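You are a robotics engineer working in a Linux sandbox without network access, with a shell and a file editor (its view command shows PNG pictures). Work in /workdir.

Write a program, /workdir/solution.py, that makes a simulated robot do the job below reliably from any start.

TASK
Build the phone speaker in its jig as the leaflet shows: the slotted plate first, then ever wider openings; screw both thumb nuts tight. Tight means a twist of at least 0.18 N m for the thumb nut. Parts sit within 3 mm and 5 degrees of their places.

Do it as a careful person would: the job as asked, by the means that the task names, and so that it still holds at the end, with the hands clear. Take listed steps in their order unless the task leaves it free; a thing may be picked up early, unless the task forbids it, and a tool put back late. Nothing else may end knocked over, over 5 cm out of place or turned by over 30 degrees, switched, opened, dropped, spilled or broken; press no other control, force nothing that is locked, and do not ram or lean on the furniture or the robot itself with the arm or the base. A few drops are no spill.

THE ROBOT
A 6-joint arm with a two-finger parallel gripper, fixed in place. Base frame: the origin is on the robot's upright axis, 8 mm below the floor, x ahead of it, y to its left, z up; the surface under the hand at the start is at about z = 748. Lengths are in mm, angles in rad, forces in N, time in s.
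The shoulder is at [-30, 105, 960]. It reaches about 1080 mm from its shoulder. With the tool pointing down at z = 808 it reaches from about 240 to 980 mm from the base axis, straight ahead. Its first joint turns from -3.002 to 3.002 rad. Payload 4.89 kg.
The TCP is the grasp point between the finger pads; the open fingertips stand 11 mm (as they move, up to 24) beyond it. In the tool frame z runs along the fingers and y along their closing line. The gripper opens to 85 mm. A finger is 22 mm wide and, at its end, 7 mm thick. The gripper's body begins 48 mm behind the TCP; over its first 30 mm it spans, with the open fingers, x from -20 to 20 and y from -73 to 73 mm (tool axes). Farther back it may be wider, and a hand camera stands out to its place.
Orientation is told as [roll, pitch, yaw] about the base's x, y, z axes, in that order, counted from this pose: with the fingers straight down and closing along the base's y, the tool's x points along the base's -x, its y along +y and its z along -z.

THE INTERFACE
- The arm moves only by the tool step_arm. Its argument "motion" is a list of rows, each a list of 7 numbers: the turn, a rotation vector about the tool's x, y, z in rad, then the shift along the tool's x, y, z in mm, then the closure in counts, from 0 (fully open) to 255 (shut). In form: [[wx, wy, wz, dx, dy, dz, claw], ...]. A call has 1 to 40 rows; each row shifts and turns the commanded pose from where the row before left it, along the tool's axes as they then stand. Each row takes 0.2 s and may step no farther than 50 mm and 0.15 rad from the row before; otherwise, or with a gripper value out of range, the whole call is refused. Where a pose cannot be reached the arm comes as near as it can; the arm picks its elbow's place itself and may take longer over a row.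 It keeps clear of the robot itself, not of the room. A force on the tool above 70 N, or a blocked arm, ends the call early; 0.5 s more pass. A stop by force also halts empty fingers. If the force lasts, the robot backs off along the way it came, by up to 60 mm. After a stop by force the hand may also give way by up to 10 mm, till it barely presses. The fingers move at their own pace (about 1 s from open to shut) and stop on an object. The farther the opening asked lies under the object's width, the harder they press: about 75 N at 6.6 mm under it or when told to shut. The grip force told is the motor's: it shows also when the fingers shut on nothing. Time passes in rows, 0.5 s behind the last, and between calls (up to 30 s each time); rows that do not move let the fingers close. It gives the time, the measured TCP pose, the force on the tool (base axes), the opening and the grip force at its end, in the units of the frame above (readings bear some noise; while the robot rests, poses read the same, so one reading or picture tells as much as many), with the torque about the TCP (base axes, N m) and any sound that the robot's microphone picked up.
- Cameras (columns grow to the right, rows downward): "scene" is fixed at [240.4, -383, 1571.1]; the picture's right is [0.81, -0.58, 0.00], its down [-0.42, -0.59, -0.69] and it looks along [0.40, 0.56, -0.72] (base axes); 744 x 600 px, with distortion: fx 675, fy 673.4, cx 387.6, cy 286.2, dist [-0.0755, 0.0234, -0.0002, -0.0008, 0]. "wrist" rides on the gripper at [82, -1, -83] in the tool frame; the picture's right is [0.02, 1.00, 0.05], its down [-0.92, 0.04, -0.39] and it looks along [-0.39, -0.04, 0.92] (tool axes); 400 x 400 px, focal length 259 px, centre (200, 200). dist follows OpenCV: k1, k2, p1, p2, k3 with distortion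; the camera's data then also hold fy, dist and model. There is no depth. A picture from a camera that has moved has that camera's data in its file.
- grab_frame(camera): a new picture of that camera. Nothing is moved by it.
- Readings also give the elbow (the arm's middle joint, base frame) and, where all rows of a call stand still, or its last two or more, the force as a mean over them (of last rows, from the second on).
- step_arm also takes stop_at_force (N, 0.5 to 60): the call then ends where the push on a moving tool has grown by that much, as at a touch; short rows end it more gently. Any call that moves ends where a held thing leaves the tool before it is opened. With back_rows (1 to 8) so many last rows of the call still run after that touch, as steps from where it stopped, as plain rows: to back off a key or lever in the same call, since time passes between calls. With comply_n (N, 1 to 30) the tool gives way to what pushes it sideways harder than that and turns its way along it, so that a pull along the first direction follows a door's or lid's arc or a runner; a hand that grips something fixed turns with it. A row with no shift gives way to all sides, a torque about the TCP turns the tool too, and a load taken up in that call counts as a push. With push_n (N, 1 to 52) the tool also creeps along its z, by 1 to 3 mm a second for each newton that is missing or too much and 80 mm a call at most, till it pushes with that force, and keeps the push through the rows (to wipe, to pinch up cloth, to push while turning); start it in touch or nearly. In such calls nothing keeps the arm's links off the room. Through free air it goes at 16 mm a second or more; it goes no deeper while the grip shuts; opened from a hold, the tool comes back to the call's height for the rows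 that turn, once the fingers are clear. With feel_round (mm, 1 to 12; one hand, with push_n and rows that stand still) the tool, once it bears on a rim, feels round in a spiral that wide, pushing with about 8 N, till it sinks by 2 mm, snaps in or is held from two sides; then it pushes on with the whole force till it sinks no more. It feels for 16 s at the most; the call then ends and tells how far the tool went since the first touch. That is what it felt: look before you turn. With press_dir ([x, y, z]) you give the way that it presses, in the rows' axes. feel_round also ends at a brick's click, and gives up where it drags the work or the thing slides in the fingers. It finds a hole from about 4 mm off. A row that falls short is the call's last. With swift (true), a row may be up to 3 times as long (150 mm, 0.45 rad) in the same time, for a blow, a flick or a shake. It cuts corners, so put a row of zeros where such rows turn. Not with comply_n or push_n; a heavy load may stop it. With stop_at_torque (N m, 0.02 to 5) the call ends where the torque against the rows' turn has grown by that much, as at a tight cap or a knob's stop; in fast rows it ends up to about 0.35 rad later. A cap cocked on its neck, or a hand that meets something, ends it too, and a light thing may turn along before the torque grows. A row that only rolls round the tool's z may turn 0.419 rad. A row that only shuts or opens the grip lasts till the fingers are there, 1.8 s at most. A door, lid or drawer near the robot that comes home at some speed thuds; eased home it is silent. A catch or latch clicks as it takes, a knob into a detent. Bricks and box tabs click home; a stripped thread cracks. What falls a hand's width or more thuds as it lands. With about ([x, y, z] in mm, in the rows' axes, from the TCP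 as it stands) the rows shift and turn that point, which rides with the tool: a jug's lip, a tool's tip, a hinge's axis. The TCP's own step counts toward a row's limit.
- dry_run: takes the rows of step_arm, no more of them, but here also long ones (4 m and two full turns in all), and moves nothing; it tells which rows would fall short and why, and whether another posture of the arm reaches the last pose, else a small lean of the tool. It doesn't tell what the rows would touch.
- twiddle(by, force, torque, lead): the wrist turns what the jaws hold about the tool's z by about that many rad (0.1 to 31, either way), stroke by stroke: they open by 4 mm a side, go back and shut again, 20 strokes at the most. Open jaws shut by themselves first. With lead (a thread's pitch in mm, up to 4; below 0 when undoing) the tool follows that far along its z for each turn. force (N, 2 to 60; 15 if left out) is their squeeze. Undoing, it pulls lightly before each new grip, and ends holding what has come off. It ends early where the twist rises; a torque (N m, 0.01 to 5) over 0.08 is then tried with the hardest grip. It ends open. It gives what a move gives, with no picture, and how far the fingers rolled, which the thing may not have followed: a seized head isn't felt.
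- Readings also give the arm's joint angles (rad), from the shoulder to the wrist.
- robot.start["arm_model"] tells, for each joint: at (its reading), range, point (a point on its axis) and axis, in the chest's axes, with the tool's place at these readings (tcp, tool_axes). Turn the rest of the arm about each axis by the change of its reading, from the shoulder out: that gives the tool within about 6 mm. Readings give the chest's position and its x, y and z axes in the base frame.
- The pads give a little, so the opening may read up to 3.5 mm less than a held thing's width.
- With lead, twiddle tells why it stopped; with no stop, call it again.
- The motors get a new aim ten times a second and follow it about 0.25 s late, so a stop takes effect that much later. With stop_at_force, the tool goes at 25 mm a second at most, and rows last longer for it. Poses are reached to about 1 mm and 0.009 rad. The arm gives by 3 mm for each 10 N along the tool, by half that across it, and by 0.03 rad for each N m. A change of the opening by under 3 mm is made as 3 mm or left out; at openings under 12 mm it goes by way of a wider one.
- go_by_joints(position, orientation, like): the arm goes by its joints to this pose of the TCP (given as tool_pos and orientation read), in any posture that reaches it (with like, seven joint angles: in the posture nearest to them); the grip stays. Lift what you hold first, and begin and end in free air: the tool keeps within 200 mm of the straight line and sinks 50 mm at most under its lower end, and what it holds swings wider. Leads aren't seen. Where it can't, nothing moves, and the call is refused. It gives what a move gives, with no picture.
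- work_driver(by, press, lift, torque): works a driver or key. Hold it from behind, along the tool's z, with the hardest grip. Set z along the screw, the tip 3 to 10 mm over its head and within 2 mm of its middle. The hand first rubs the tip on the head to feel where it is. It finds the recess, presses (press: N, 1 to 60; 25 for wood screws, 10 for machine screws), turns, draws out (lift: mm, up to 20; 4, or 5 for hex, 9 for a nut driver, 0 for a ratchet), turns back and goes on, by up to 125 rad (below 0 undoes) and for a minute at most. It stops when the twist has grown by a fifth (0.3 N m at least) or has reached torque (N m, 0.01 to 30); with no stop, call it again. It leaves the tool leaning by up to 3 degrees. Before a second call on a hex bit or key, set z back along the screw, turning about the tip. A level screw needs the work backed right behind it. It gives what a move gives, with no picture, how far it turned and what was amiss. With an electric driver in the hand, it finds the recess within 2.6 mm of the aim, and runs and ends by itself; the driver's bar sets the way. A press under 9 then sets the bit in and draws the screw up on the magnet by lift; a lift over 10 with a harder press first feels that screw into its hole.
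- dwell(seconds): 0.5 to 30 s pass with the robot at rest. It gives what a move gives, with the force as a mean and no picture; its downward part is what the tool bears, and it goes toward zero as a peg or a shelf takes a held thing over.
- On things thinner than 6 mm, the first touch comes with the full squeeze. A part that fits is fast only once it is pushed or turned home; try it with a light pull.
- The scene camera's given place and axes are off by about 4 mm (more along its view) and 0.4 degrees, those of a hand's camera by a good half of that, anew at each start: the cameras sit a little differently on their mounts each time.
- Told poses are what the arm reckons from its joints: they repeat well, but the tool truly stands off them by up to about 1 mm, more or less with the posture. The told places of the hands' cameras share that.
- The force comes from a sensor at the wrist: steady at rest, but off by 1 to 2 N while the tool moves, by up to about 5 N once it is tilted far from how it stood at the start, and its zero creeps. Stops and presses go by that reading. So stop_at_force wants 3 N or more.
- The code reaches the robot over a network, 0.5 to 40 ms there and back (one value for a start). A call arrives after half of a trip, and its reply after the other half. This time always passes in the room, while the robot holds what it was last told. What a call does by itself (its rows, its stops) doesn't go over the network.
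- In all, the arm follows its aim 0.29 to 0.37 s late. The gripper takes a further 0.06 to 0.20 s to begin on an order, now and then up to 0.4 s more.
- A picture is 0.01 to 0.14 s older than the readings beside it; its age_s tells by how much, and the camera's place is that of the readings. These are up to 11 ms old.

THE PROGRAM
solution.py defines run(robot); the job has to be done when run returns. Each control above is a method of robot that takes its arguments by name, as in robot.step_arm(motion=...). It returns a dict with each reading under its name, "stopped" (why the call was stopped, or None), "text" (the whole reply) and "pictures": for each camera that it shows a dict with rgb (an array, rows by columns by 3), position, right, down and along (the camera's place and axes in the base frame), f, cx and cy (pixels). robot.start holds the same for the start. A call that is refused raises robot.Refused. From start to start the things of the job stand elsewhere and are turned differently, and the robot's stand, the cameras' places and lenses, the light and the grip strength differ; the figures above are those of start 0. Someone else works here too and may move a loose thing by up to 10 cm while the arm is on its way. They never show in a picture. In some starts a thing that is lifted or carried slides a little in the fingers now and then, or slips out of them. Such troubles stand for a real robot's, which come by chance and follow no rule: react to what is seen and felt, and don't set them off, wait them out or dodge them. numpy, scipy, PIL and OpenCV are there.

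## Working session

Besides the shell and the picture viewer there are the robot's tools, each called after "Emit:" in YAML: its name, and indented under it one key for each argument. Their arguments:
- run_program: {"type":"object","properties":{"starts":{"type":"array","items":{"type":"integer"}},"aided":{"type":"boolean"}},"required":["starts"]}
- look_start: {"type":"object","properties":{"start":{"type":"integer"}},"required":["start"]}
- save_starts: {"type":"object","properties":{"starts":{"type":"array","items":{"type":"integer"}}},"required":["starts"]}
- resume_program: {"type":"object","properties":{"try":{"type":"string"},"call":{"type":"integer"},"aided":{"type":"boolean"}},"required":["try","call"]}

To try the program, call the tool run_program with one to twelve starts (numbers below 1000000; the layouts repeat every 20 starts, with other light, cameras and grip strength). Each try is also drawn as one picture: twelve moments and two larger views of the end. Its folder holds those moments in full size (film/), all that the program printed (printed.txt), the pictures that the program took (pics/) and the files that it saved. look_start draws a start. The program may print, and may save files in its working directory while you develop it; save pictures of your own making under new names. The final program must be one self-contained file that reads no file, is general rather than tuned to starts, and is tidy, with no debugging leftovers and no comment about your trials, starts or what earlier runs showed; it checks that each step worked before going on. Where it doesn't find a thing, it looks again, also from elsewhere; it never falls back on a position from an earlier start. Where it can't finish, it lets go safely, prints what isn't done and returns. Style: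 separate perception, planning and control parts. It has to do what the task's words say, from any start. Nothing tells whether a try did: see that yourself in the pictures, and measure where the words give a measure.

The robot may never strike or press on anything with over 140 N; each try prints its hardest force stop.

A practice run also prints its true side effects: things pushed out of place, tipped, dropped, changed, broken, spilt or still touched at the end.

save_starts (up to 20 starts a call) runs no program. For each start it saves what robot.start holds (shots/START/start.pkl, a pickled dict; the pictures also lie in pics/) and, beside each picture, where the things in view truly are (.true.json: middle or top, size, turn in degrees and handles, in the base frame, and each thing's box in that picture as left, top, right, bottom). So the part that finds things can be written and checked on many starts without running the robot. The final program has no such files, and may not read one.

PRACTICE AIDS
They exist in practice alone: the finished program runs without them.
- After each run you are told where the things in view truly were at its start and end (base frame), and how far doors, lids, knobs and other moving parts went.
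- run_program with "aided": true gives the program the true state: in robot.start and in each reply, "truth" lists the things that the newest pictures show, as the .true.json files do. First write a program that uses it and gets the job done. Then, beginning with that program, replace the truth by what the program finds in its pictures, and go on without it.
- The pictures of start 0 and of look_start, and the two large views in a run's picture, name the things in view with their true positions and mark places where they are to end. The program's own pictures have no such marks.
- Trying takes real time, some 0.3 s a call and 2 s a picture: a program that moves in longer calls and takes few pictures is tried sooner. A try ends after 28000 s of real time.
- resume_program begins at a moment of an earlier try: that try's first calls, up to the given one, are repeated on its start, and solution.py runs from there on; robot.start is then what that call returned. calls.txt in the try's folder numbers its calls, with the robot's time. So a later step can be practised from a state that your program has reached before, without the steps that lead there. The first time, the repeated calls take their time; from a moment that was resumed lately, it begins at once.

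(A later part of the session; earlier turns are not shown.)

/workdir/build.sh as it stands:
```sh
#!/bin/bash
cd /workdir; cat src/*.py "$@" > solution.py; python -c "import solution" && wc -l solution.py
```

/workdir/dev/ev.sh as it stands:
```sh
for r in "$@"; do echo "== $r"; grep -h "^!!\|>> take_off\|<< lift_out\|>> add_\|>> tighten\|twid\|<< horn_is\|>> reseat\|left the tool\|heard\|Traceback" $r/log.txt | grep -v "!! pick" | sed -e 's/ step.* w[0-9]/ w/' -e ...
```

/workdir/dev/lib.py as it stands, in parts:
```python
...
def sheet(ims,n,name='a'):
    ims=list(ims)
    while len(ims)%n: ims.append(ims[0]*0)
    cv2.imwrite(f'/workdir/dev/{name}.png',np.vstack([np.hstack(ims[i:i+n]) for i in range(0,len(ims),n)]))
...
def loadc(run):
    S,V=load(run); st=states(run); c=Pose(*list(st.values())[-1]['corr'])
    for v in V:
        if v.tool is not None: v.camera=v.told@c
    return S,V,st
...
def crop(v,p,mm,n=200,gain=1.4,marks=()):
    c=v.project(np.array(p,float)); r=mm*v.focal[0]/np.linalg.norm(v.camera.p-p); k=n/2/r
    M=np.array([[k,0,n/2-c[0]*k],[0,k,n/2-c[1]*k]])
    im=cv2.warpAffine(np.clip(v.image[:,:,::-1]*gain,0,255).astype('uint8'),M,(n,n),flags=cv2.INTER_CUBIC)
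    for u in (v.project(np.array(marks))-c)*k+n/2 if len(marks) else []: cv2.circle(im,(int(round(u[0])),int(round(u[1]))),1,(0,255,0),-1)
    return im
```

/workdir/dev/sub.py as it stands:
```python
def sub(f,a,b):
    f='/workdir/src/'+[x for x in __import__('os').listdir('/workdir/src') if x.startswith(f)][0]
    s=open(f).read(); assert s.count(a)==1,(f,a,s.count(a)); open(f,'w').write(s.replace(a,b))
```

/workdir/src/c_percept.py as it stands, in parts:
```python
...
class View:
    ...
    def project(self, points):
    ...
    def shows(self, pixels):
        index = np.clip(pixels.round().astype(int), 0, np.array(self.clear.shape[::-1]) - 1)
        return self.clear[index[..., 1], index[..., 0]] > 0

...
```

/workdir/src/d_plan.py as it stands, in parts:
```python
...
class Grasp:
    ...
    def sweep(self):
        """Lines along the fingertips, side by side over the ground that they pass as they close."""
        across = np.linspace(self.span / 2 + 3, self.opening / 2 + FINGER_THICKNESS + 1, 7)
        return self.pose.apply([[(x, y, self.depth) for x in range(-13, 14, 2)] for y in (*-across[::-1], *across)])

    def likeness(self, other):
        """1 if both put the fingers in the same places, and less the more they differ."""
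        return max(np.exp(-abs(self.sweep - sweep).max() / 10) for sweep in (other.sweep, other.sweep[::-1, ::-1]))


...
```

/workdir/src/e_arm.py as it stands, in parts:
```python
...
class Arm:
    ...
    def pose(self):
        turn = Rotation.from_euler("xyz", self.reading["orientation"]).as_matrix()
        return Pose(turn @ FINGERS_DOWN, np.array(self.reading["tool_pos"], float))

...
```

```bash
cd /workdir && L=runs/029_start103/log.txt; n=$(grep -n ">> add_nut \[-1\]" $L | head -1 | cut -d: -f1); tail -n +$n $L | grep "<< refit\|>> grip\|shot\|<< search\|!! grip\|<< fit_tum" | head -60 | cut -c1-230
```

```text
  #369 shot 94 wrist
  #371 shot 95 wrist
  #373 shot 96 wrist
<< search <upturned thumb nut [538.22   9.15 743.05] rv[ 0. -0.] yaw -4.49 s0.86> 
  #375 shot 97 wrist
<< refit <upturned thumb nut [539.72  22.05 761.89] rv[0. 0.] yaw -0.42 s0.94> 
  #377 shot 98 wrist
<< refit <upturned thumb nut [539.56  22.16 761.89] rv[ 0. -0.] yaw -1.78 s0.87> 
  #379 shot 99 wrist
<< refit <upturned thumb nut [539.55  22.16 761.89] rv[ 0. -0.] yaw 1.52 s0.86> 
>> grip [<upturned thumb nut [539.55  22.16 761.89] rv[ 0. -0.] yaw 1.52 s0.86> <grasp [536.48  22.9  761.09] rv[-0.   28.65] yaw 166.52 w23.9 o27.9 d7.7>]
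!! grip FAILED something is in the fingers' way
  #383 shot 100 wrist
  #385 shot 101 wrist
  #387 shot 102 wrist
  #389 shot 103 wrist
  #391 shot 104 wrist
<< fit_tumbled_nut <thumb nut on its side [ 985.94 -214.17  660.02] rv[-0.  -4.1] yaw -139.60 s0.58> 
<< fit_tumbled_nut <thumb nut on its side [ 931.08 -233.22  688.91] rv[0.   6.61] yaw 35.54 s0.71> 
<< search <thumb nut [539.28  22.17 761.89] rv[0. 0.] yaw 2.32 s0.98> 
  #393 shot 105 wrist
<< refit <thumb nut [539.5   21.67 761.89] rv[-0.  0.] yaw -4.26 s0.98> 
  #395 shot 106 wrist
<< refit <upturned thumb nut [539.71  22.08 761.89] rv[-0.  0.] yaw 5.84 s0.88> 
>> grip [<upturned thumb nut [539.71  22.08 761.89] rv[-0.  0.] yaw 5.84 s0.88> <grasp [540.21  25.2  761.09] rv[ 0.   28.65] yaw 80.84 w23.9 o35.9 d7.7>]
!! grip FAILED something is in the fingers' way
  #400 shot 107 wrist
  #402 shot 108 wrist
  #404 shot 109 wrist
  #406 shot 110 wrist
  #408 shot 111 wrist
<< fit_tumbled_nut <thumb nut on its side [ 982.49 -223.54  659.71] rv[-0.   10.66] yaw -155.96 s0.59> 
<< fit_tumbled_nut <thumb nut on its side [ 907.71 -231.21  707.16] rv[  0.   -18.91] yaw 64.84 s0.74> 
<< search <thumb nut [538.95  21.9  761.89] rv[-0.  0.] yaw 6.62 s0.95> 
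  #410 shot 112 wrist
<< refit <thumb nut [539.35  21.81 761.89] rv[-0.  0.] yaw -1.19 s0.97> 
  #412 shot 113 wrist
<< refit <upturned thumb nut [539.65  21.97 761.89] rv[0. 0.] yaw -0.19 s0.91> 
>> grip [<upturned thumb nut [539.65  21.97 761.89] rv[0. 0.] yaw -0.19 s0.91> <grasp [538.08  24.71 761.09] rv[ 0.   28.65] yaw 119.81 w23.9 o35.9 d7.7>]
!! grip FAILED something is in the fingers' way
  #416 shot 114 wrist
  #418 shot 115 wrist
  #420 shot 116 wrist
  #422 shot 117 wrist
  #424 shot 118 wrist
<< fit_tumbled_nut <tilted thumb nut [ 982.19 -216.64  656.72] rv[ -0.   -44.57] yaw -136.36 s0.55> 
<< fit_tumbled_nut <thumb nut on its side [ 908.45 -225.67  709.76] rv[0.   3.14] yaw 38.28 s0.73> 
<< search <upturned thumb nut [539.66  21.93 761.89] rv[-0.  0.] yaw 2.32 s0.99> 
  #426 shot 119 wrist
<< refit <thumb nut [540.09  22.   761.89] rv[ 0. -0.] yaw -4.00 s0.95> 
  #428 shot 120 wrist
<< refit <upturned thumb nut [539.71  21.9  761.89] rv[-0.  0.] yaw -2.11 s0.90> 
>> grip [<upturned thumb nut [539.71  21.9  761.89] rv[-0.  0.] yaw -2.11 s0.90> <grasp [542.5   23.38 761.09] rv[-0.   28.65] yaw 27.89 w23.9 o35.9 d7.7>]
!! grip FAILED something is in the fingers' way
  #434 shot 121 wrist
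  #436 shot 122 wrist
  #438 shot 123 wrist
  #440 shot 124 wrist
  #442 shot 125 wrist
<< fit_tumbled_nut <thumb nut on its side [ 910.15 -226.69  707.99] rv[0.   4.09] yaw 37.80 s0.72> 
```

```bash
cd /workdir && cat > dev/t.py <<'EOF'
exec(open('/workdir/dev/lib.py').read())
S,V,st=loadc('029_start103')
p=np.array([538.,23,760])
sheet([crop(V[i],p,60,330,1.5) for i in (3,4,5,97,98,99,105,106,113)],3)
for i in (3,4,5,60,80,90,97,99,106):
    print(i,S[i][0],[t for t in S[i][3] if 'nut' in str(t.get('name',t))])
EOF
python dev/t.py | cut -c1-700
```

```text
3 6 [{'name': 'thumb nut', 'centre': [603.0, 211.0, 756.0], 'size': [24.0, 24.0, 13.0], 'yaw': -114.0, 'tilt': 0, 'foot_top_z': [749.0, 762.0]}, {'name': 'thumb nut', 'centre': [550.0, -422.0, 756.0], 'size': [24.0, 24.0, 13.0], 'yaw': -92.0, 'tilt': 0, 'foot_top_z': [749.0, 762.0]}]
4 8 [{'name': 'thumb nut', 'centre': [603.0, 211.0, 756.0], 'size': [24.0, 24.0, 13.0], 'yaw': -114.0, 'tilt': 0, 'foot_top_z': [749.0, 762.0]}, {'name': 'thumb nut', 'centre': [550.0, -422.0, 756.0], 'size': [24.0, 24.0, 13.0], 'yaw': -92.0, 'tilt': 0, 'foot_top_z': [749.0, 762.0]}]
5 10 [{'name': 'thumb nut', 'centre': [603.0, 211.0, 756.0], 'size': [24.0, 24.0, 13.0], 'yaw': -114.0, 'tilt': 0, 'foot_top_z': [749.0, 762.0]}, {'name': 'thumb nut', 'centre': [550.0, -422.0, 756.0], 'size': [24.0, 24.0, 13.0], 'yaw': -92.0, 'tilt': 0, 'foot_top_z': [749.0, 762.0]}]
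60 235 [{'name': 'thumb nut', 'centre': [603.0, 211.0, 756.0], 'size': [24.0, 24.0, 13.0], 'yaw': -114.0, 'tilt': 0, 'foot_top_z': [749.0, 762.0]}, {'name': 'thumb nut', 'centre': [550.0, -422.0, 756.0], 'size': [24.0, 24.0, 13.0], 'yaw': -92.0, 'tilt': 0, 'foot_top_z': [749.0, 762.0]}]
80 311 [{'name': 'thumb nut', 'centre': [539.0, 23.0, 756.0], 'size': [24.0, 24.0, 13.0], 'yaw': -11.0, 'tilt': 180, 'foot_top_z': [749.0, 762.0]}, {'name': 'thumb nut', 'centre': [550.0, -422.0, 756.0], 'size': [24.0, 24.0, 13.0], 'yaw': -92.0, 'tilt': 0, 'foot_top_z': [749.0, 762.0]}]
90 340 [{'name': 'thumb nut', 'centre': [539.0, 23.0, 756.0], 'size': [24.0, 24.0, 13.0], 'yaw': -11.0, 'tilt': 180, 'foot_top_z': [749.0, 762.0]}, {'name': 'thumb nut', 'centre': [486.0, -189.0, 756.0], 'size': [24.0, 24.0, 13.0], 'yaw': 57.0, 'tilt': 0, 'foot_top_z': [749.0, 762.0]}]
97 375 [{'name': 'thumb nut', 'centre': [539.0, 23.0, 756.0], 'size': [24.0, 24.0, 13.0], 'yaw': -11.0, 'tilt': 180, 'foot_top_z': [749.0, 762.0]}, {'name': 'thumb nut', 'centre': [522.0, -162.0, 841.0], 'size': [24.0, 24.0, 13.0], 'yaw': 174.0, 'tilt': 0, 'foot_top_z': [835.0, 848.0]}]
99 379 [{'name': 'thumb nut', 'centre': [539.0, 23.0, 756.0], 'size': [24.0, 24.0, 13.0], 'yaw': -11.0, 'tilt': 180, 'foot_top_z': [749.0, 762.0]}, {'name': 'thumb nut', 'centre': [522.0, -162.0, 841.0], 'size': [24.0, 24.0, 13.0], 'yaw': 174.0, 'tilt': 0, 'foot_top_z': [835.0, 848.0]}]
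106 395 [{'name': 'thumb nut', 'centre': [539.0, 23.0, 756.0], 'size': [24.0, 24.0, 13.0], 'yaw': -11.0, 'tilt': 180, 'foot_top_z': [749.0, 762.0]}, {'name': 'thumb nut', 'centre': [522.0, -162.0, 841.0], 'size': [24.0, 24.0, 13.0], 'yaw': 174.0, 'tilt': 0, 'foot_top_z': [835.0, 848.0]}]
```

View /workdir/dev/a.png

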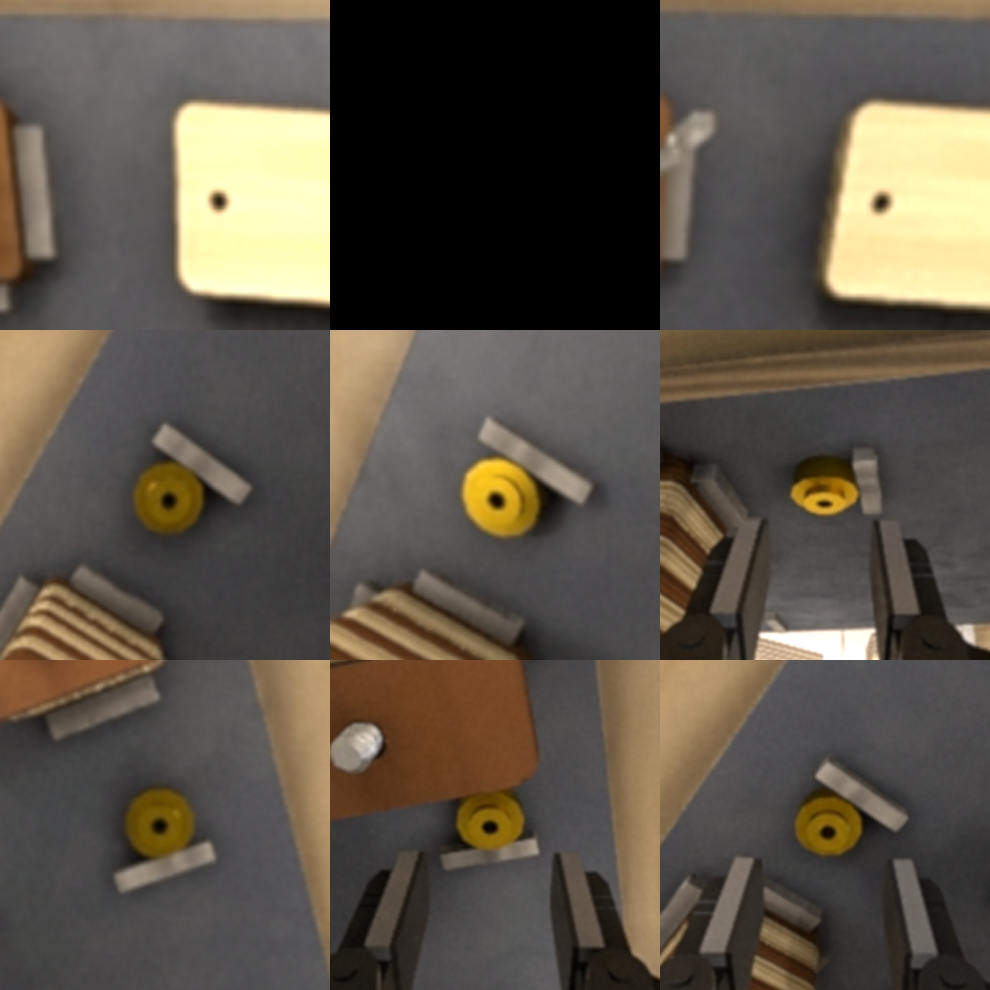

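```bash
cd /workdir && L=runs/029_start103/log.txt; n=$(grep -n ">> add_nut \[-1\]" $L | head -1 | cut -d: -f1); tail -n +$n $L | grep -A6 ">> grip" | grep ">> grip\|stop_at_force\|!! grip\|g[1-9][0-9]\." | sed -e 's/<upturned thumb nut [^>]*>//' -e 's/T\[[^]]*]//' -e 's/o\[[^]]*]//' | cut -c1-200
```

```text
>> grip [ <grasp [536.48  22.9  761.09] rv[-0.   28.65] yaw 166.52 w23.9 o27.9 d7.7>]
  #381 t601.2 step8 {'stop_at_force': 5} p[524.4,25.5,782.2]  F[-0.5,-0.3,1.8]  w26.8 g0.4 stopped in row 8: the force on the tool changed by as much as was asked; the commanded pose now lies on the r
!! grip FAILED something is in the fingers' way
>> grip [ <grasp [540.21  25.2  761.09] rv[ 0.   28.65] yaw 80.84 w23.9 o35.9 d7.7>]
  #397 t642.4 step8 {'stop_at_force': 5} p[541.3,36.9,781.3]  F[-0.3,-1.9,1.8]  w36.0 g0.1 stopped in row 8: the force on the tool changed by as much as was asked; the commanded pose now lies on the r
!! grip FAILED something is in the fingers' way
>> grip [ <grasp [538.08  24.71 761.09] rv[ 0.   28.65] yaw 119.81 w23.9 o35.9 d7.7>]
  #414 t686.5 step8 {'stop_at_force': 5} p[532.7,34.4,779.8]  F[0.2,-0.7,1.5]  w35.5 g0.1 stopped in row 8: the force on the tool changed by as much as was asked; the commanded pose now lies on the ro
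!! grip FAILED something is in the fingers' way
>> grip [ <grasp [542.5   23.38 761.09] rv[-0.   28.65] yaw 27.89 w23.9 o35.9 d7.7>]
  #431 t740.1 step8 {'stop_at_force': 5} p[551.7,28.0,778.9]  F[0.5,-1.4,1.0]  w35.5 g0.5 stopped in row 8: the force on the tool changed by as much as was asked; the commanded pose now lies on the ro
!! grip FAILED something is in the fingers' way
>> grip [ <grasp [541.08  25.02 761.09] rv[ 0.   28.65] yaw 60.68 w23.9 o35.9 d7.7>]
  #448 t789.3 step8 {'stop_at_force': 5} p[547.1,33.9,781.3]  F[1.0,-1.9,1.3]  w36.5 g0.1 stopped in row 8: the force on the tool changed by as much as was asked; the commanded pose now lies on the ro
!! grip FAILED something is in the fingers' way
>> grip [ <grasp [536.55  23.55 761.09] rv[-0.   28.65] yaw 150.13 w23.9 o35.9 d7.7>]
  #467 t836.4 step8 {'stop_at_force': 5} p[528.7,29.2,777.7]  F[0.2,0.6,1.2]  w35.5 g0.1 stopped in row 8: the force on the tool changed by as much as was asked; the commanded pose now lies on the row
!! grip FAILED the fingers did not close on the upturned thumb nut
>> grip [ <grasp [541.07  24.18 761.09] rv[ 0.   28.65] yaw 130.06 w23.9 o35.9 d7.7>]
  #486 t885.8 step8 {'stop_at_force': 5} p[534.9,30.8,779.4]  F[0.8,0.5,1.6]  w35.5 g0.7 stopped in row 8: the force on the tool changed by as much as was asked; the commanded pose now lies on the row
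!! grip FAILED something is in the fingers' way
>> grip [ <grasp [545.55  23.63 761.09] rv[-0.   28.65] yaw 40.40 w23.9 o35.9 d7.7>]
  #503 t935.7 step8 {'stop_at_force': 5} p[553.4,29.7,779.6]  F[0.9,-1.0,1.3]  w36.5 g0.5 stopped in row 8: the force on the tool changed by as much as was asked; the commanded pose now lies on the ro
!! grip FAILED something is in the fingers' way
>> grip [ <grasp [546.23  22.66 761.09] rv[-0.   28.65] yaw 15.13 w23.9 o27.9 d7.7>]
  #521 t990.5 step8 {'stop_at_force': 5} p[557.3,25.7,781.7]  F[1.1,-1.4,0.6]  w28.5 g0.2 stopped in row 8: the force on the tool changed by as much as was asked; the commanded pose now lies on the ro
!! grip FAILED something is in the fingers' way
>> grip [ <grasp [543.19  25.03 761.09] rv[ 0.   28.65] yaw 89.86 w23.9 o27.9 d7.7>]
  #538 t1043.1 step8 {'stop_at_force': 5} p[543.3,36.7,782.3]  F[-0.1,-1.6,0.6]  w27.5 g0.1 stopped in row 8: the force on the tool changed by as much as was asked; the commanded pose now lies on the 
!! grip FAILED something is in the fingers' way
>> grip [ <grasp [540.23  22.65 761.09] rv[ 0.   28.65] yaw 164.51 w23.9 o29.9 d7.7>]
  #555 t1092.6 step8 {'stop_at_force': 5} p[530.3,25.9,781.7]  F[-0.2,0.0,1.1]  w31.2 g0.1 stopped in row 8: the force on the tool changed by as much as was asked; the commanded pose now lies on the r
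!! grip FAILED something is in the fingers' way
>> grip [ <grasp [542.46  24.94 761.09] rv[-0.   28.65] yaw 104.76 w23.9 o35.9 d7.7>]
  #571 t1141.2 step8 {'stop_at_force': 5} p[538.8,36.2,780.8]  F[-0.6,-0.1,2.6]  w35.5 g0.1 stopped in row 8: the force on the tool changed by as much as was asked; the commanded pose now lies on the 
!! grip FAILED something is in the fingers' way
>> grip [ <grasp [544.66  24.36 761.09] rv[ 0.   28.65] yaw 61.06 w23.9 o29.9 d7.7>]
  #587 t1190.8 step8 {'stop_at_force': 5} p[550.4,33.8,782.0]  F[1.5,-0.9,1.1]  w30.0 g0.0 stopped in row 8: the force on the tool changed by as much as was asked; the commanded pose now lies on the r
!! grip FAILED something is in the fingers' way
>> grip [ <grasp [546.31  22.54 761.09] rv[-0.   28.65] yaw 16.04 w23.9 o35.9 d7.7>]
  #605 t1247.5 step8 {'stop_at_force': 5} p[553.9,25.5,776.9]  F[1.0,-0.8,0.5]  w36.0 g0.3 stopped in row 8: the force on the tool changed by as much as was asked; the commanded pose now lies on the r
>> grip [ <grasp [535.86  24.63 761.09] rv[ 0.   28.65] yaw 134.23 w23.9 o29.9 d7.7>]
  #625 t1305.5 step8 {'stop_at_force': 5} p[528.6,32.7,780.2]  F[0.7,-0.3,0.2]  w30.0 g0.1 stopped in row 8: the force on the tool changed by as much as was asked; the commanded pose now lies on the r
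!! grip FAILED something is in the fingers' way
>> grip [ <grasp [541.14  23.02 761.09] rv[-0.   28.65] yaw 12.14 w23.9 o27.9 d7.7>]
  #644 t1363.2 step8 {'stop_at_force': 5} p[552.5,24.9,781.9]  F[1.6,-1.6,1.2]  w28.5 g0.0 stopped in row 8: the force on the tool changed by as much as was asked; the commanded pose now lies on the r
!! grip FAILED something is in the fingers' way
```

```bash
cd /workdir && cat dev/mkstate.py; python - <<'EOF'
exec(open('dev/sub.py').read())
sub('d','''        """1 if both put the fingers in the same places, and less the more they differ."""
        return max(np.exp(-abs(self.sweep - sweep).max() / 10) for sweep in (other.sweep, other.sweep[::-1, ::-1]))''',
'''        """2 if both put the fingers in the same places and tilt them alike, and less the more they differ."""
        apart = min(abs(self.sweep - sweep).max() for sweep in (other.sweep, other.sweep[::-1, ::-1]))
        return np.exp(-apart / 10) + np.exp(-abs(self.pose.tilt - other.pose.tilt) / 0.2)''')
EOF
python dev/mkstate.py 029_start103 367; cat dev/state_gen.py | cut -c1-200; grep -n -B3 -A3 ">> add_nut \[-1\]" runs/029_start103/log.txt | head -8 | cut -c1-150
```

```text
import sys,pickle
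st=pickle.load(open(f'/workdir/runs/{sys.argv[1]}/state.pkl','rb'))[int(sys.argv[2])]
P=lambda R,p: f"Pose(np.array({R.tolist()}),np.array({p.tolist()}))"
open('/workdir/dev/state_gen.py','w').write(f'''

def survey(arm):
    arm.correction = {P(*st['corr'])}
    by = {{s.name: s for s in PLATES + [NUT]}}
    return Bench({P(*st['jig'])}, {st['scale']}, [{', '.join(f"Part(by[{n!r}], {P(R,p)}, {st['scale']})" for n,R,p in st['loose'])}], PLATES[:{st['stack']}])
''')
print(st['name'],st['stack'],[n for n,_,_ in st['loose']])
nut_is_on 8 []


def survey(arm):
    arm.correction = Pose(np.array([[0.9999911328347253, -0.002802622185895671, -0.0031431768652743315], [0.002793781796588449, 0.9999921396445982, -0.0028134378066391025], [0.0031510371620026034, 0.0
    by = {s.name: s for s in PLATES + [NUT]}
    return Bench(Pose(np.array([[-0.12486292388116649, 0.9921740019975559, 0.0], [-0.9921740019975559, -0.12486292388116649, 0.0], [0.0, 0.0, 1.0]]),np.array([529.898150343892, -100.46468545718443, 76
775-  #367 shot 93 wrist
776-<< nut_is_on True 
777-<< add_nut None 
778:>> add_nut [-1]
779->> nut_is_on [-1]
780-  #368 t574.9 step8  p[475.1,12.1,891.5] o[0.002,-0.002,2.491] F[-0.5,-0.6,0.3] T[0.06,-0.07,0.01] w33.2 g0.1 mean force: [-0.4,-0.39,0.32]
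781-  #369 shot 94 wrist
--
```

```bash
cd /workdir && ./build.sh dev/state_gen.py dev/wrap.py
```

```text
1832 solution.py
```

Emit:
resume_program:
  try: "029_start103"
  call: 367
  aided: true

```text
start 103: the program ran to its end; ended at 1247 s after 410 calls; force stops 0; side effects: none; picture: runs/030_start103/film.png
truly, at the start (base frame, mm): phone slot plate middle [643.0, 81.0, 761.0], turned -97.0 degrees; horn plate middle [697.0, -316.0, 760.0], turned 64.0 degrees; horn plate middle [561.0, 101.0, 760.0], turned -100.0 degrees; horn plate middle [485.0, -275.0, 758.0], turned -124.0 degrees; horn plate middle [703.0, -94.0, 760.0], turned -106.0 degrees; horn plate middle [733.0, 69.0, 760.0], turned -97.0 degrees; horn plate middle [602.0, -291.0, 760.0], turned 79.0 degrees; horn plate middle [625.0, -111.0, 760.0], turned -97.0 degrees; thumb nut middle [603.0, 211.0, 756.0], turned -114.0 degrees; thumb nut middle [550.0, -422.0, 756.0], turned -92.0 degrees
truly, at the end (base frame, mm): phone slot plate middle [530.0, -100.0, 766.0], turned -98.0 degrees; horn plate middle [530.0, -100.0, 775.0], turned 82.0 degrees; horn plate middle [530.0, -100.0, 784.0], turned -98.0 degrees; horn plate middle [530.0, -99.0, 792.0], turned -98.0 degrees; horn plate middle [530.0, -99.0, 801.0], turned -97.0 degrees; horn plate middle [530.0, -99.0, 809.0], turned -98.0 degrees; horn plate middle [530.0, -99.0, 818.0], turned 82.0 degrees; horn plate middle [530.0, -99.0, 826.0], turned -98.0 degrees; thumb nut middle [538.0, -37.0, 837.0], turned 135.0 degrees; thumb nut middle [522.0, -162.0, 837.0], turned 172.0 degrees; speaker back middle [530.0, -100.0, 794.0], turned -98.0 degrees; grey project board middle [614.0,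 -110.0, 744.0], turned -97.0 degrees; speaker leaflet middle [865.0, -149.0, 864.0], turned -97.0 degrees
The speaker is built and both thumb nuts are tight.
```

```bash
cd /workdir && L=runs/030_start103/log.txt; grep ">> add_nut\|>> grip\|!! \|<< choose_rest\|>> start_th" $L | cut -c1-200
```

```text
>> add_nut [1]
>> add_nut [-1]
>> grip [<upturned thumb nut [539.64  22.24 761.89] rv[-0.  0.] yaw 2.41 s0.84> <grasp [536.56  22.93 761.09] rv[ 0.   28.65] yaw 167.41 w23.9 o27.9 d7.7>]
!! grip FAILED something is in the fingers' way
!! pick FAILED something is in the fingers' way
!! add_nut FAILED the nut did not get onto its stud
>> add_nut [-1]
>> grip [<upturned thumb nut [539.37  22.09 761.89] rv[-0.  0.] yaw 3.77 s0.89> <grasp [539.37  22.09 761.89] rv[-0. -0.] yaw -101.23 w23.9 o35.9 d10.2>]
<< choose_rest <[681.89  85.17 772.33] rv[-0.   28.65] yaw -142.17> 
!! add_nut FAILED the nut did not get onto its stud
>> add_nut [-1]
>> grip [<upturned thumb nut [691.64  91.88 761.89] rv[-0.  0.] yaw 5.98 s0.94> <grasp [689.08  90.03 761.09] rv[ 0.   28.65] yaw -144.02 w23.9 o35.9 d7.7>]
<< choose_rest <[669.36 103.45 772.33] rv[  0.   -54.43] yaw -97.17> 
!! add_nut FAILED the nut did not get onto its stud
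>> add_nut [-1]
>> grip [<thumb nut on its side [670.14  85.16 773.38] rv[ 0.   -3.52] yaw 78.98 s0.98> <grasp [669.06  79.63 771.57] rv[-0.   32.17] yaw -101.02 w23.9 o35.9 d18.4>]
<< choose_rest <[668.88  95.02 769.06] rv[  0.   -54.43] yaw -97.17> 
!! add_nut FAILED the nut did not get onto its stud
>> add_nut [-1]
>> grip [<thumb nut [668.6   81.63 761.89] rv[ 0. -0.] yaw -2.40 s1.00> <grasp [668.6   81.63 761.89] rv[0. 0.] yaw -152.40 w23.9 o35.9 d10.2>]
>> start_thread [<thumb nut [-0.07 -0.   14.61] rv[-0.26  0.01] yaw -150.38 s1.00>]
```

```bash
cd /workdir && ./build.sh dev/drop.py dev/wrap.py && python -c "import solution"
```

```text
1857 solution.py
```

Emit:
run_program:
  starts: [104,105,106,107]
  aided: true

```text
start 104: the program ran to its end; ended at 671 s after 317 calls; force stops 0; side effects: none; picture: runs/031_start104/film.png
truly, at the start (base frame, mm): phone slot plate middle [499.0, 763.0, 768.0], turned -31.0 degrees; horn plate middle [753.0, 449.0, 766.0], turned 116.0 degrees; horn plate middle [656.0, 378.0, 766.0], turned -45.0 degrees; horn plate middle [376.0, 635.0, 766.0], turned -42.0 degrees; horn plate middle [611.0, 316.0, 766.0], turned 136.0 degrees; horn plate middle [618.0, 583.0, 766.0], turned 126.0 degrees; horn plate middle [446.0, 686.0, 766.0], turned 144.0 degrees; horn plate middle [555.0, 542.0, 766.0], turned -53.0 degrees; thumb nut middle [313.0, 751.0, 762.0], turned -175.0 degrees; thumb nut middle [698.0, 239.0, 762.0], turned -56.0 degrees
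truly, at the end (base frame, mm): phone slot plate middle [475.0, 482.0, 773.0], turned -53.0 degrees; horn plate middle [475.0, 481.0, 783.0], turned 126.0 degrees; horn plate middle [475.0, 481.0, 792.0], turned -53.0 degrees; horn plate middle [475.0, 482.0, 801.0], turned -54.0 degrees; horn plate middle [474.0, 482.0, 810.0], turned 127.0 degrees; horn plate middle [509.0, 501.0, 783.0], turned 126.0 degrees; horn plate middle [446.0, 686.0, 766.0], turned 144.0 degrees; horn plate middle [549.0, 545.0, 766.0], turned -53.0 degrees; thumb nut middle [313.0, 751.0, 762.0], turned -175.0 degrees; thumb nut middle [698.0, 239.0, 762.0], turned -56.0 degrees
Not done: put on the horn plate 5, put on the horn plate 6, put on the horn plate 7, start the right nut, start the left nut, tighten the right nut, tighten the left nut (the horn plate 5 was not found).

start 105: the program ran to its end; ended at 803 s after 348 calls; force stops 0; side effects: none; picture: runs/031_start105/film.png
truly, at the start (base frame, mm): phone slot plate middle [763.0, 136.0, 773.0], turned 152.0 degrees; horn plate middle [846.0, 184.0, 772.0], turned 137.0 degrees; horn plate middle [472.0, 416.0, 772.0], turned -56.0 degrees; horn plate middle [735.0, 359.0, 772.0], turned -56.0 degrees; horn plate middle [557.0, 480.0, 772.0], turned -69.0 degrees; horn plate middle [682.0, 66.0, 770.0], turned 144.0 degrees; horn plate middle [636.0, 515.0, 772.0], turned 102.0 degrees; horn plate middle [665.0, 311.0, 772.0], turned -56.0 degrees; thumb nut middle [456.0, 522.0, 768.0], turned -69.0 degrees; thumb nut middle [777.0, 22.0, 768.0], turned 111.0 degrees; speaker back middle [585.0, 256.0, 806.0], turned -56.0 degrees; grey project board middle [655.0, 304.0, 756.0],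 turned -56.0 degrees
truly, at the end (base frame, mm): phone slot plate middle [564.0, 267.0, 786.0], turned 138.0 degrees; horn plate middle [564.0, 266.0, 796.0], turned -42.0 degrees; horn plate middle [564.0, 267.0, 804.0], turned -42.0 degrees; horn plate middle [564.0, 267.0, 813.0], turned -42.0 degrees; horn plate middle [564.0, 267.0, 830.0], turned -42.0 degrees; horn plate middle [610.0, 217.0, 844.0], turned -124.0 degrees; horn plate middle [636.0, 515.0, 772.0], turned 102.0 degrees; horn plate middle [665.0, 310.0, 772.0], turned -56.0 degrees; thumb nut middle [456.0, 522.0, 768.0], turned -69.0 degrees; thumb nut middle [777.0, 22.0, 768.0], turned 111.0 degrees
Not done: put on the horn plate 5, put on the horn plate 6, put on the horn plate 7, start the right nut, start the left nut, tighten the right nut, tighten the left nut (the horn plate 5 was not found).

start 106: the program ran to its end; ended at 1249 s after 750 calls; force stops 0; side effects: none; picture: runs/031_start106/film.png
truly, at the start (base frame, mm): phone slot plate middle [664.0, 194.0, 765.0], turned 72.0 degrees; horn plate middle [554.0, 224.0, 763.0], turned -95.0 degrees; horn plate middle [716.0, -213.0, 763.0], turned -113.0 degrees; horn plate middle [512.0, -197.0, 763.0], turned -87.0 degrees; horn plate middle [733.0, -34.0, 763.0], turned 98.0 degrees; horn plate middle [749.0, 192.0, 763.0], turned -96.0 degrees; horn plate middle [642.0, -10.0, 763.0], turned 87.0 degrees; horn plate middle [609.0, -189.0, 763.0], turned -102.0 degrees; thumb nut middle [593.0, 332.0, 759.0], turned -86.0 degrees; thumb nut middle [544.0, -329.0, 759.0], turned -162.0 degrees; speaker back middle [541.0, 11.0, 798.0], turned -96.0 degrees; grey project board middle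 [629.0, 2.0, 746.0], turned -96.0 degrees; speaker leaflet middle [883.0, -51.0, 865.0], turned -97.0 degrees
truly, at the end (base frame, mm): phone slot plate middle [540.0, 10.0, 769.0], turned -96.0 degrees; horn plate middle [540.0, 10.0, 779.0], turned -96.0 degrees; horn plate middle [541.0, 10.0, 788.0], turned -96.0 degrees; horn plate middle [541.0, 11.0, 797.0], turned 84.0 degrees; horn plate middle [541.0, 10.0, 806.0], turned 84.0 degrees; horn plate middle [541.0, 11.0, 815.0], turned -96.0 degrees; horn plate middle [540.0, 10.0, 823.0], turned 84.0 degrees; horn plate middle [540.0, 11.0, 832.0], turned -96.0 degrees; thumb nut middle [547.0, 76.0, 844.0], turned -96.0 degrees; thumb nut middle [533.0, -55.0, 844.0], turned -69.0 degrees; speaker back middle [540.0, 10.0, 798.0], turned -96.0 degrees; grey project board middle [629.0, 2.0, 746.0], turned -96.0 degrees; speaker leaflet middle [883.0, -51.0, 865.0], turned -97.0 degrees
The speaker is built and both thumb nuts are tight.

start 107: the program ran to its end; ended at 350 s after 104 calls; force stops 0; side effects: none; picture: runs/031_start107/film.png
truly, at the start (base frame, mm): phone slot plate middle [633.0, -108.0, 776.0], turned 96.0 degrees; horn plate middle [560.0, 288.0, 774.0], turned 102.0 degrees; horn plate middle [829.0, -82.0, 774.0], turned 100.0 degrees; horn plate middle [777.0, 132.0, 774.0], turned 99.0 degrees; horn plate middle [641.0, 300.0, 774.0], turned -78.0 degrees; horn plate middle [750.0, 327.0, 774.0], turned -78.0 degrees; horn plate middle [737.0, -93.0, 774.0], turned -78.0 degrees; horn plate middle [703.0, 109.0, 774.0], turned -78.0 degrees; thumb nut middle [586.0, 438.0, 770.0], turned 86.0 degrees; thumb nut middle [695.0, -240.0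, 770.0], turned -67.0 degrees; speaker back middle [603.0, 88.0, 810.0], turned -78.0 degrees; grey project board middle [691.0, 106.0, 757.0], turned -78.0 degrees; speaker leaflet middle [934.0, 192.0, 876.0], turned -77.0 degrees
truly, at the end (base frame, mm): phone slot plate middle [603.0, 87.0, 781.0], turned 101.0 degrees; horn plate middle [587.0, 180.0, 830.0], turned 102.0 degrees; horn plate middle [829.0, -82.0, 774.0], turned 100.0 degrees; horn plate middle [777.0, 132.0, 774.0], turned 99.0 degrees; horn plate middle [641.0, 300.0, 774.0], turned -78.0 degrees; horn plate middle [750.0, 327.0, 774.0], turned -78.0 degrees; horn plate middle [737.0, -93.0, 774.0], turned -78.0 degrees; horn plate middle [703.0, 109.0, 774.0], turned -78.0 degrees; thumb nut middle [586.0, 438.0, 770.0], turned 86.0 degrees; thumb nut middle [695.0, -240.0, 770.0], turned -67.0 degrees
Not done: put on the horn plate 1, put on the horn plate 2, put on the horn plate 3, put on the horn plate 4, put on the horn plate 5, put on the horn plate 6, put on the horn plate 7, start the right nut, start the left nut, tighten the right nut, tighten the left nut (the horn plate 1 was not found).
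```

```bash
cd /workdir && sh dev/ev.sh runs/031_* | sed -e 's/!! require_seated FAILED[^;]*;//g' -e 's/!! add_plate FAILED[^;]*;//g' | cut -c1-2500; cat > dev/t.py <<'EOF'
exec(open('/workdir/dev/lib.py').read())
ims=[]
for run,p in (('031_start104',[509,501,783.]),('031_start105',[610,217,844.]),('031_start107',[587,180,830.])):
    S,V,st=loadc(run); n=len(V); print(run,n)
    p=np.array(p)
    idx=[i for i in range(n-12,n) if V[i].shows(V[i].project(p))][:4]
    print(idx)
    ims+=[crop(V[i],p,130,300,1.3) for i in idx]+[np.zeros((300,300,3),'uint8')]*(4-len(idx))
sheet(ims,4)
EOF
python dev/t.py
```

```text
== runs/031_start104
add_plate [slotted plate];  #31 t62.9 w0.1 g0.5 heard: thud;!! lower_onto_studs FAILED DROPPED row 9 of 16;add_plate [slotted plate];  #59 t102.0 w.9 g0.1 stopped in row 4: the held thing left the tool;!! lower_onto_studs FAILED the part left the fingers;add_plate [p1];  #93 t150.9 w9.8 g0.1 heard: thud;!! lower_onto_studs FAILED DROPPED row 3 of 16;add_plate [p1];add_plate [p1];add_plate [p2];  #156 t270.0 w9.8 g0.1 heard: thud;!! lower_onto_studs FAILED DROPPED row 6 of 13;add_plate [p2];add_plate [p3];!! lower_onto_studs FAILED DROPPED row 6 of 13;add_plate [p3];add_plate [p4];  #243 t398.4 w9.8 g0.0 heard: thud;!! lower_onto_studs FAILED DROPPED row 6 of 14;add_plate [p4];add_plate [p5];  #286 t460.3 w9.8 g0.0 heard: thud;!! lower_onto_studs FAILED DROPPED row 8 of 13;add_plate [p5];
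== runs/031_start105
add_plate [slotted plate];!! lower_onto_studs FAILED DROPPED row 20 of 28;add_plate [slotted plate];add_plate [p1];  #74 t141.2 w7.3 g0.1 heard: thud;!! lower_onto_studs FAILED DROPPED row 20 of 30;add_plate [p1];add_plate [p2];!! lower_onto_studs FAILED DROPPED row 7 of 13;add_plate [p2];add_plate [p3];  #162 t282.9 w7.3 g0.1 heard: thud;!! lower_onto_studs FAILED DROPPED row 5 of 13;add_plate [p3];add_plate [p4];!! lower_onto_studs FAILED DROPPED row 7 of 14;add_plate [p4];add_plate [p5];!! lower_onto_studs FAILED DROPPED row 19 of 30;add_plate [p5];  #268 t475.7 w5.2 g0.2 stopped in row 4: the held thing left the tool;add_plate [p5];  #291 t540.5 w5.1 g11.2  | stopped in row 1: the held thing left the tool;!! grip FAILED the fingers did not close on the p5;add_plate [p5];  #314 t596.9 w4.8 g0.0 stopped in row 4: the held thing left the tool;add_plate [p5];
== runs/031_start106
add_plate [slotted plate];!! lower_onto_studs FAILED DROPPED row 11 of 30;add_plate [slotted plate];add_plate [p1];!! lower_onto_studs FAILED DROPPED row 10 of 14;add_plate [p1];add_plate [p2];  #120 t248.1 w9.7 g0.1 heard: thud;!! lower_onto_studs FAILED DROPPED row 4 of 16;add_plate [p2];add_plate [p3];  #162 t311.9 w9.7 g0.1 heard: thud;!! lower_onto_studs FAILED DROPPED row 5 of 31;add_plate [p3];add_plate [p4];  #206 t377.7 w9.7 g0.1 heard: thud;!! lower_onto_studs FAILED DROPPED row 3 of 13;add_plate [p4];add_plate [p5];!! lower_onto_studs FAILED DROPPED row 11 of 15;add_plate [p5];add_plate [p6];!! lower_onto_studs FAILED DROPPED row 8 of 11;add_plate [p6];!! grip FAILED something is in the fingers' way;add_plate [p6];add_plate [p7];!! lower_onto_studs FAILED DROPPED row 10 of 15;add_plate [p7];add_nut [1];  #399 t666.7 w7.7 g0.2 heard: thud;!! start_thread FAILED DROPPED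 row 25 of 27;horn_is_empty True ;!! add_nut FAILED the nut did not get onto its stud;add_nut [1];add_nut [-1];  #445 t756.6 w9.1 g0.1 heard: thud;!! start_thread FAILED DROPPED row 4 of 23;horn_is_empty True ;!! add_nut FAILED the nut did not get onto its stud;add_nut [-1];tighten_nut [1];tighten_nut [-1];
== runs/031_start107
add_plate [slotted plate];!! lower_onto_studs FAILED DROPPED row 31 of 31;add_plate [slotted plate];add_plate [p1];!! lower_onto_studs FAILED DROPPED row 8 of 13;add_plate [p1];
031_start104 89
[77, 78, 79, 80]
031_start105 105
[93, 94, 95, 96]
031_start107 34
[22, 23, 24, 25]
```

View /workdir/dev/a.png

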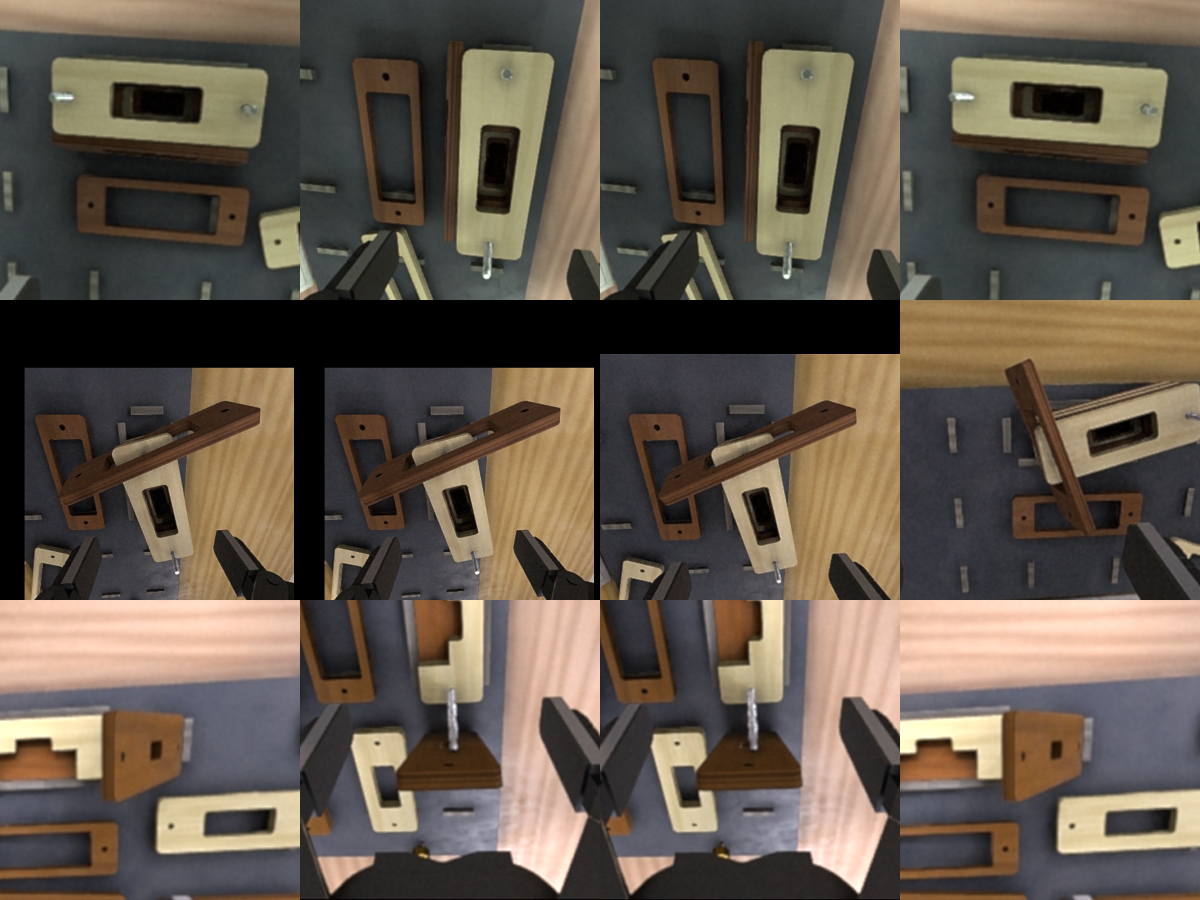

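```bash
cd /workdir && for r in runs/0*; do [ -f $r/log.txt ] || continue; n=$(grep -c "DROPPED" $r/log.txt); a=$(grep -c ">> add_plate" $r/log.txt); echo -n "$(basename $r) forced=$n adds=$a: "; grep -B0 "held thing left" $r/log.txt | sed -e 's/ o\[.*stopped in/ /' -e 's/: the held.*//' | tr '\n' ';' | cut -c1-260; echo; done
```

```text
005_start7 forced=0 adds=0:   #139 t214.0 step13  p[599.1,86.2,889.8]  row 13;--;  #141 t214.7 step2  p[600.8,87.7,890.7]  row 1;--;  #184 t273.2 step18 {'stop_at_force': 12} p[602.2,89.4,878.0]  row 12;

008_start100 forced=0 adds=1: 
008_start101 forced=0 adds=1: 
008_start103 forced=0 adds=1: 
008_start107 forced=0 adds=1: 
009_start100 forced=0 adds=8: 
009_start101 forced=0 adds=8: 
009_start103 forced=0 adds=8: 
009_start7 forced=0 adds=8: 
010_start100 forced=0 adds=0: 
011_start100 forced=0 adds=0:   #80 t438.8 step2  p[619.2,10.0,883.4]  row 2;

012_start102 forced=0 adds=5: 
012_start104 forced=0 adds=8: 
012_start105 forced=0 adds=8: 
012_start106 forced=0 adds=8: 
012_start108 forced=0 adds=8:   #122 t179.6 step15  p[748.5,-2.9,916.6]  row 9;!! lower_onto_studs FAILED stopped in row 9;

012_start109 forced=0 adds=8: 
012_start110 forced=0 adds=8: 
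012_start111 forced=0 adds=8:   #233 t302.6 step28  p[608.8,-204.1,897.2]  row 8;!! start_thread FAILED stopped in row 8;--;  #247 t325.8 step21  p[576.1,243.3,897.8]  row 11;!! start_thread FAILED stopped in row 11;

013_start104 forced=0 adds=0: 
013_start105 forced=0 adds=0: 
014_start112 forced=2 adds=2: 
014_start113 forced=1 adds=1: 
014_start114 forced=4 adds=4: 
014_start115 forced=2 adds=2: 
014_start116 forced=8 adds=8: 
014_start117 forced=5 adds=5: 
014_start118 forced=6 adds=6: 
014_start119 forced=3 adds=3: 
015_start120 forced=3 adds=8: 
015_start121 forced=2 adds=8: 
015_start122 forced=4 adds=8: 
015_start123 forced=4 adds=8:   #432 t681.1 step18  p[618.6,73.9,894.9]  row 6;

016_start124 forced=3 adds=8:   #268 t372.8 step17  p[390.5,627.1,902.2]  row 6;--;  #484 t836.4 step20  p[431.1,711.1,904.1]  row 7;

016_start125 forced=6 adds=8: 
016_start126 forced=3 adds=8:   #233 t315.1 step24  p[545.1,-328.4,900.3]  row 5;

016_start127 forced=6 adds=8: 
017_start128 forced=0 adds=8: 
017_start129 forced=0 adds=8: 
017_start130 forced=0 adds=8: 
017_start131 forced=0 adds=8:   #327 t488.2 step27  p[598.1,-68.6,898.7]  row 12;!! start_thread FAILED stopped in row 12;

017_start132 forced=0 adds=8: 
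017_start133 forced=0 adds=8: 
018_start133 forced=0 adds=0: 
019_start128 forced=0 adds=0: 
019_start133 forced=0 adds=0: 
020_start131 forced=0 adds=0: 
021_start131 forced=0 adds=0: 
022_start128 forced=0 adds=0: 
023_start133 forced=0 adds=0: 
024_start112 forced=8 adds=8: 
024_start113 forced=8 adds=8: 
024_start114 forced=8 adds=8: 
024_start115 forced=8 adds=8:   #70 t108.8 step16  p[754.7,76.9,899.4]  row 4;

024_start116 forced=8 adds=8:   #73 t125.0 step10  p[827.0,-208.1,911.3]  row 5;--;  #213 t342.4 step4  p[651.3,-129.9,929.7]  row 4;

024_start117 forced=8 adds=8: 
025_start120 forced=4 adds=8: 
025_start121 forced=4 adds=8:   #254 t370.8 step19  p[527.3,343.9,916.0]  row 8;

025_start124 forced=3 adds=8:   #222 t306.1 step28  p[606.4,333.0,900.8]  row 16;

025_start125 forced=3 adds=8: 
025_start134 forced=3 adds=8:   #233 t316.5 step19  p[538.9,-405.5,906.9]  row 6;

025_start135 forced=3 adds=8:   #283 t422.1 step23  p[636.0,-315.1,902.9]  row 5;

026_start135 forced=1 adds=8:   #99 t539.1 step40 {'stop_at_force': 5} p[638.0,-258.8,874.6]  row 13;

027_start135 forced=1 adds=8: 
028_start100 forced=3 adds=8: 
028_start101 forced=4 adds=8: 
028_start102 forced=0 adds=8: 
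028_start103 forced=4 adds=9: 
029_start100 forced=4 adds=16: 
029_start101 forced=4 adds=10:   #191 t290.8 step16  p[701.8,391.3,914.9]  row 5;!! lower_onto_studs FAILED stopped in row 5;

029_start102 forced=4 adds=8: 
029_start103 forced=2 adds=8: 
030_start103 forced=0 adds=0: 
031_start104 forced=6 adds=13:   #59 t102.0 step15 {'stop_at_force': 12} p[458.9,468.9,855.0]  row 4;

031_start105 forced=6 adds=15:   #268 t475.7 step12  p[661.8,219.9,905.0]  row 4;--;  #291 t540.5 step1  p[588.7,179.9,804.7]  row 1;--;  #314 t596.9 step4  p[587.5,177.6,908.1]  row 4;

031_start106 forced=10 adds=17: 
031_start107 forced=2 adds=4: 
```

```bash
cd /workdir && ./build.sh dev/wrap.py && python -c "import solution"
```

```text
1826 solution.py
```

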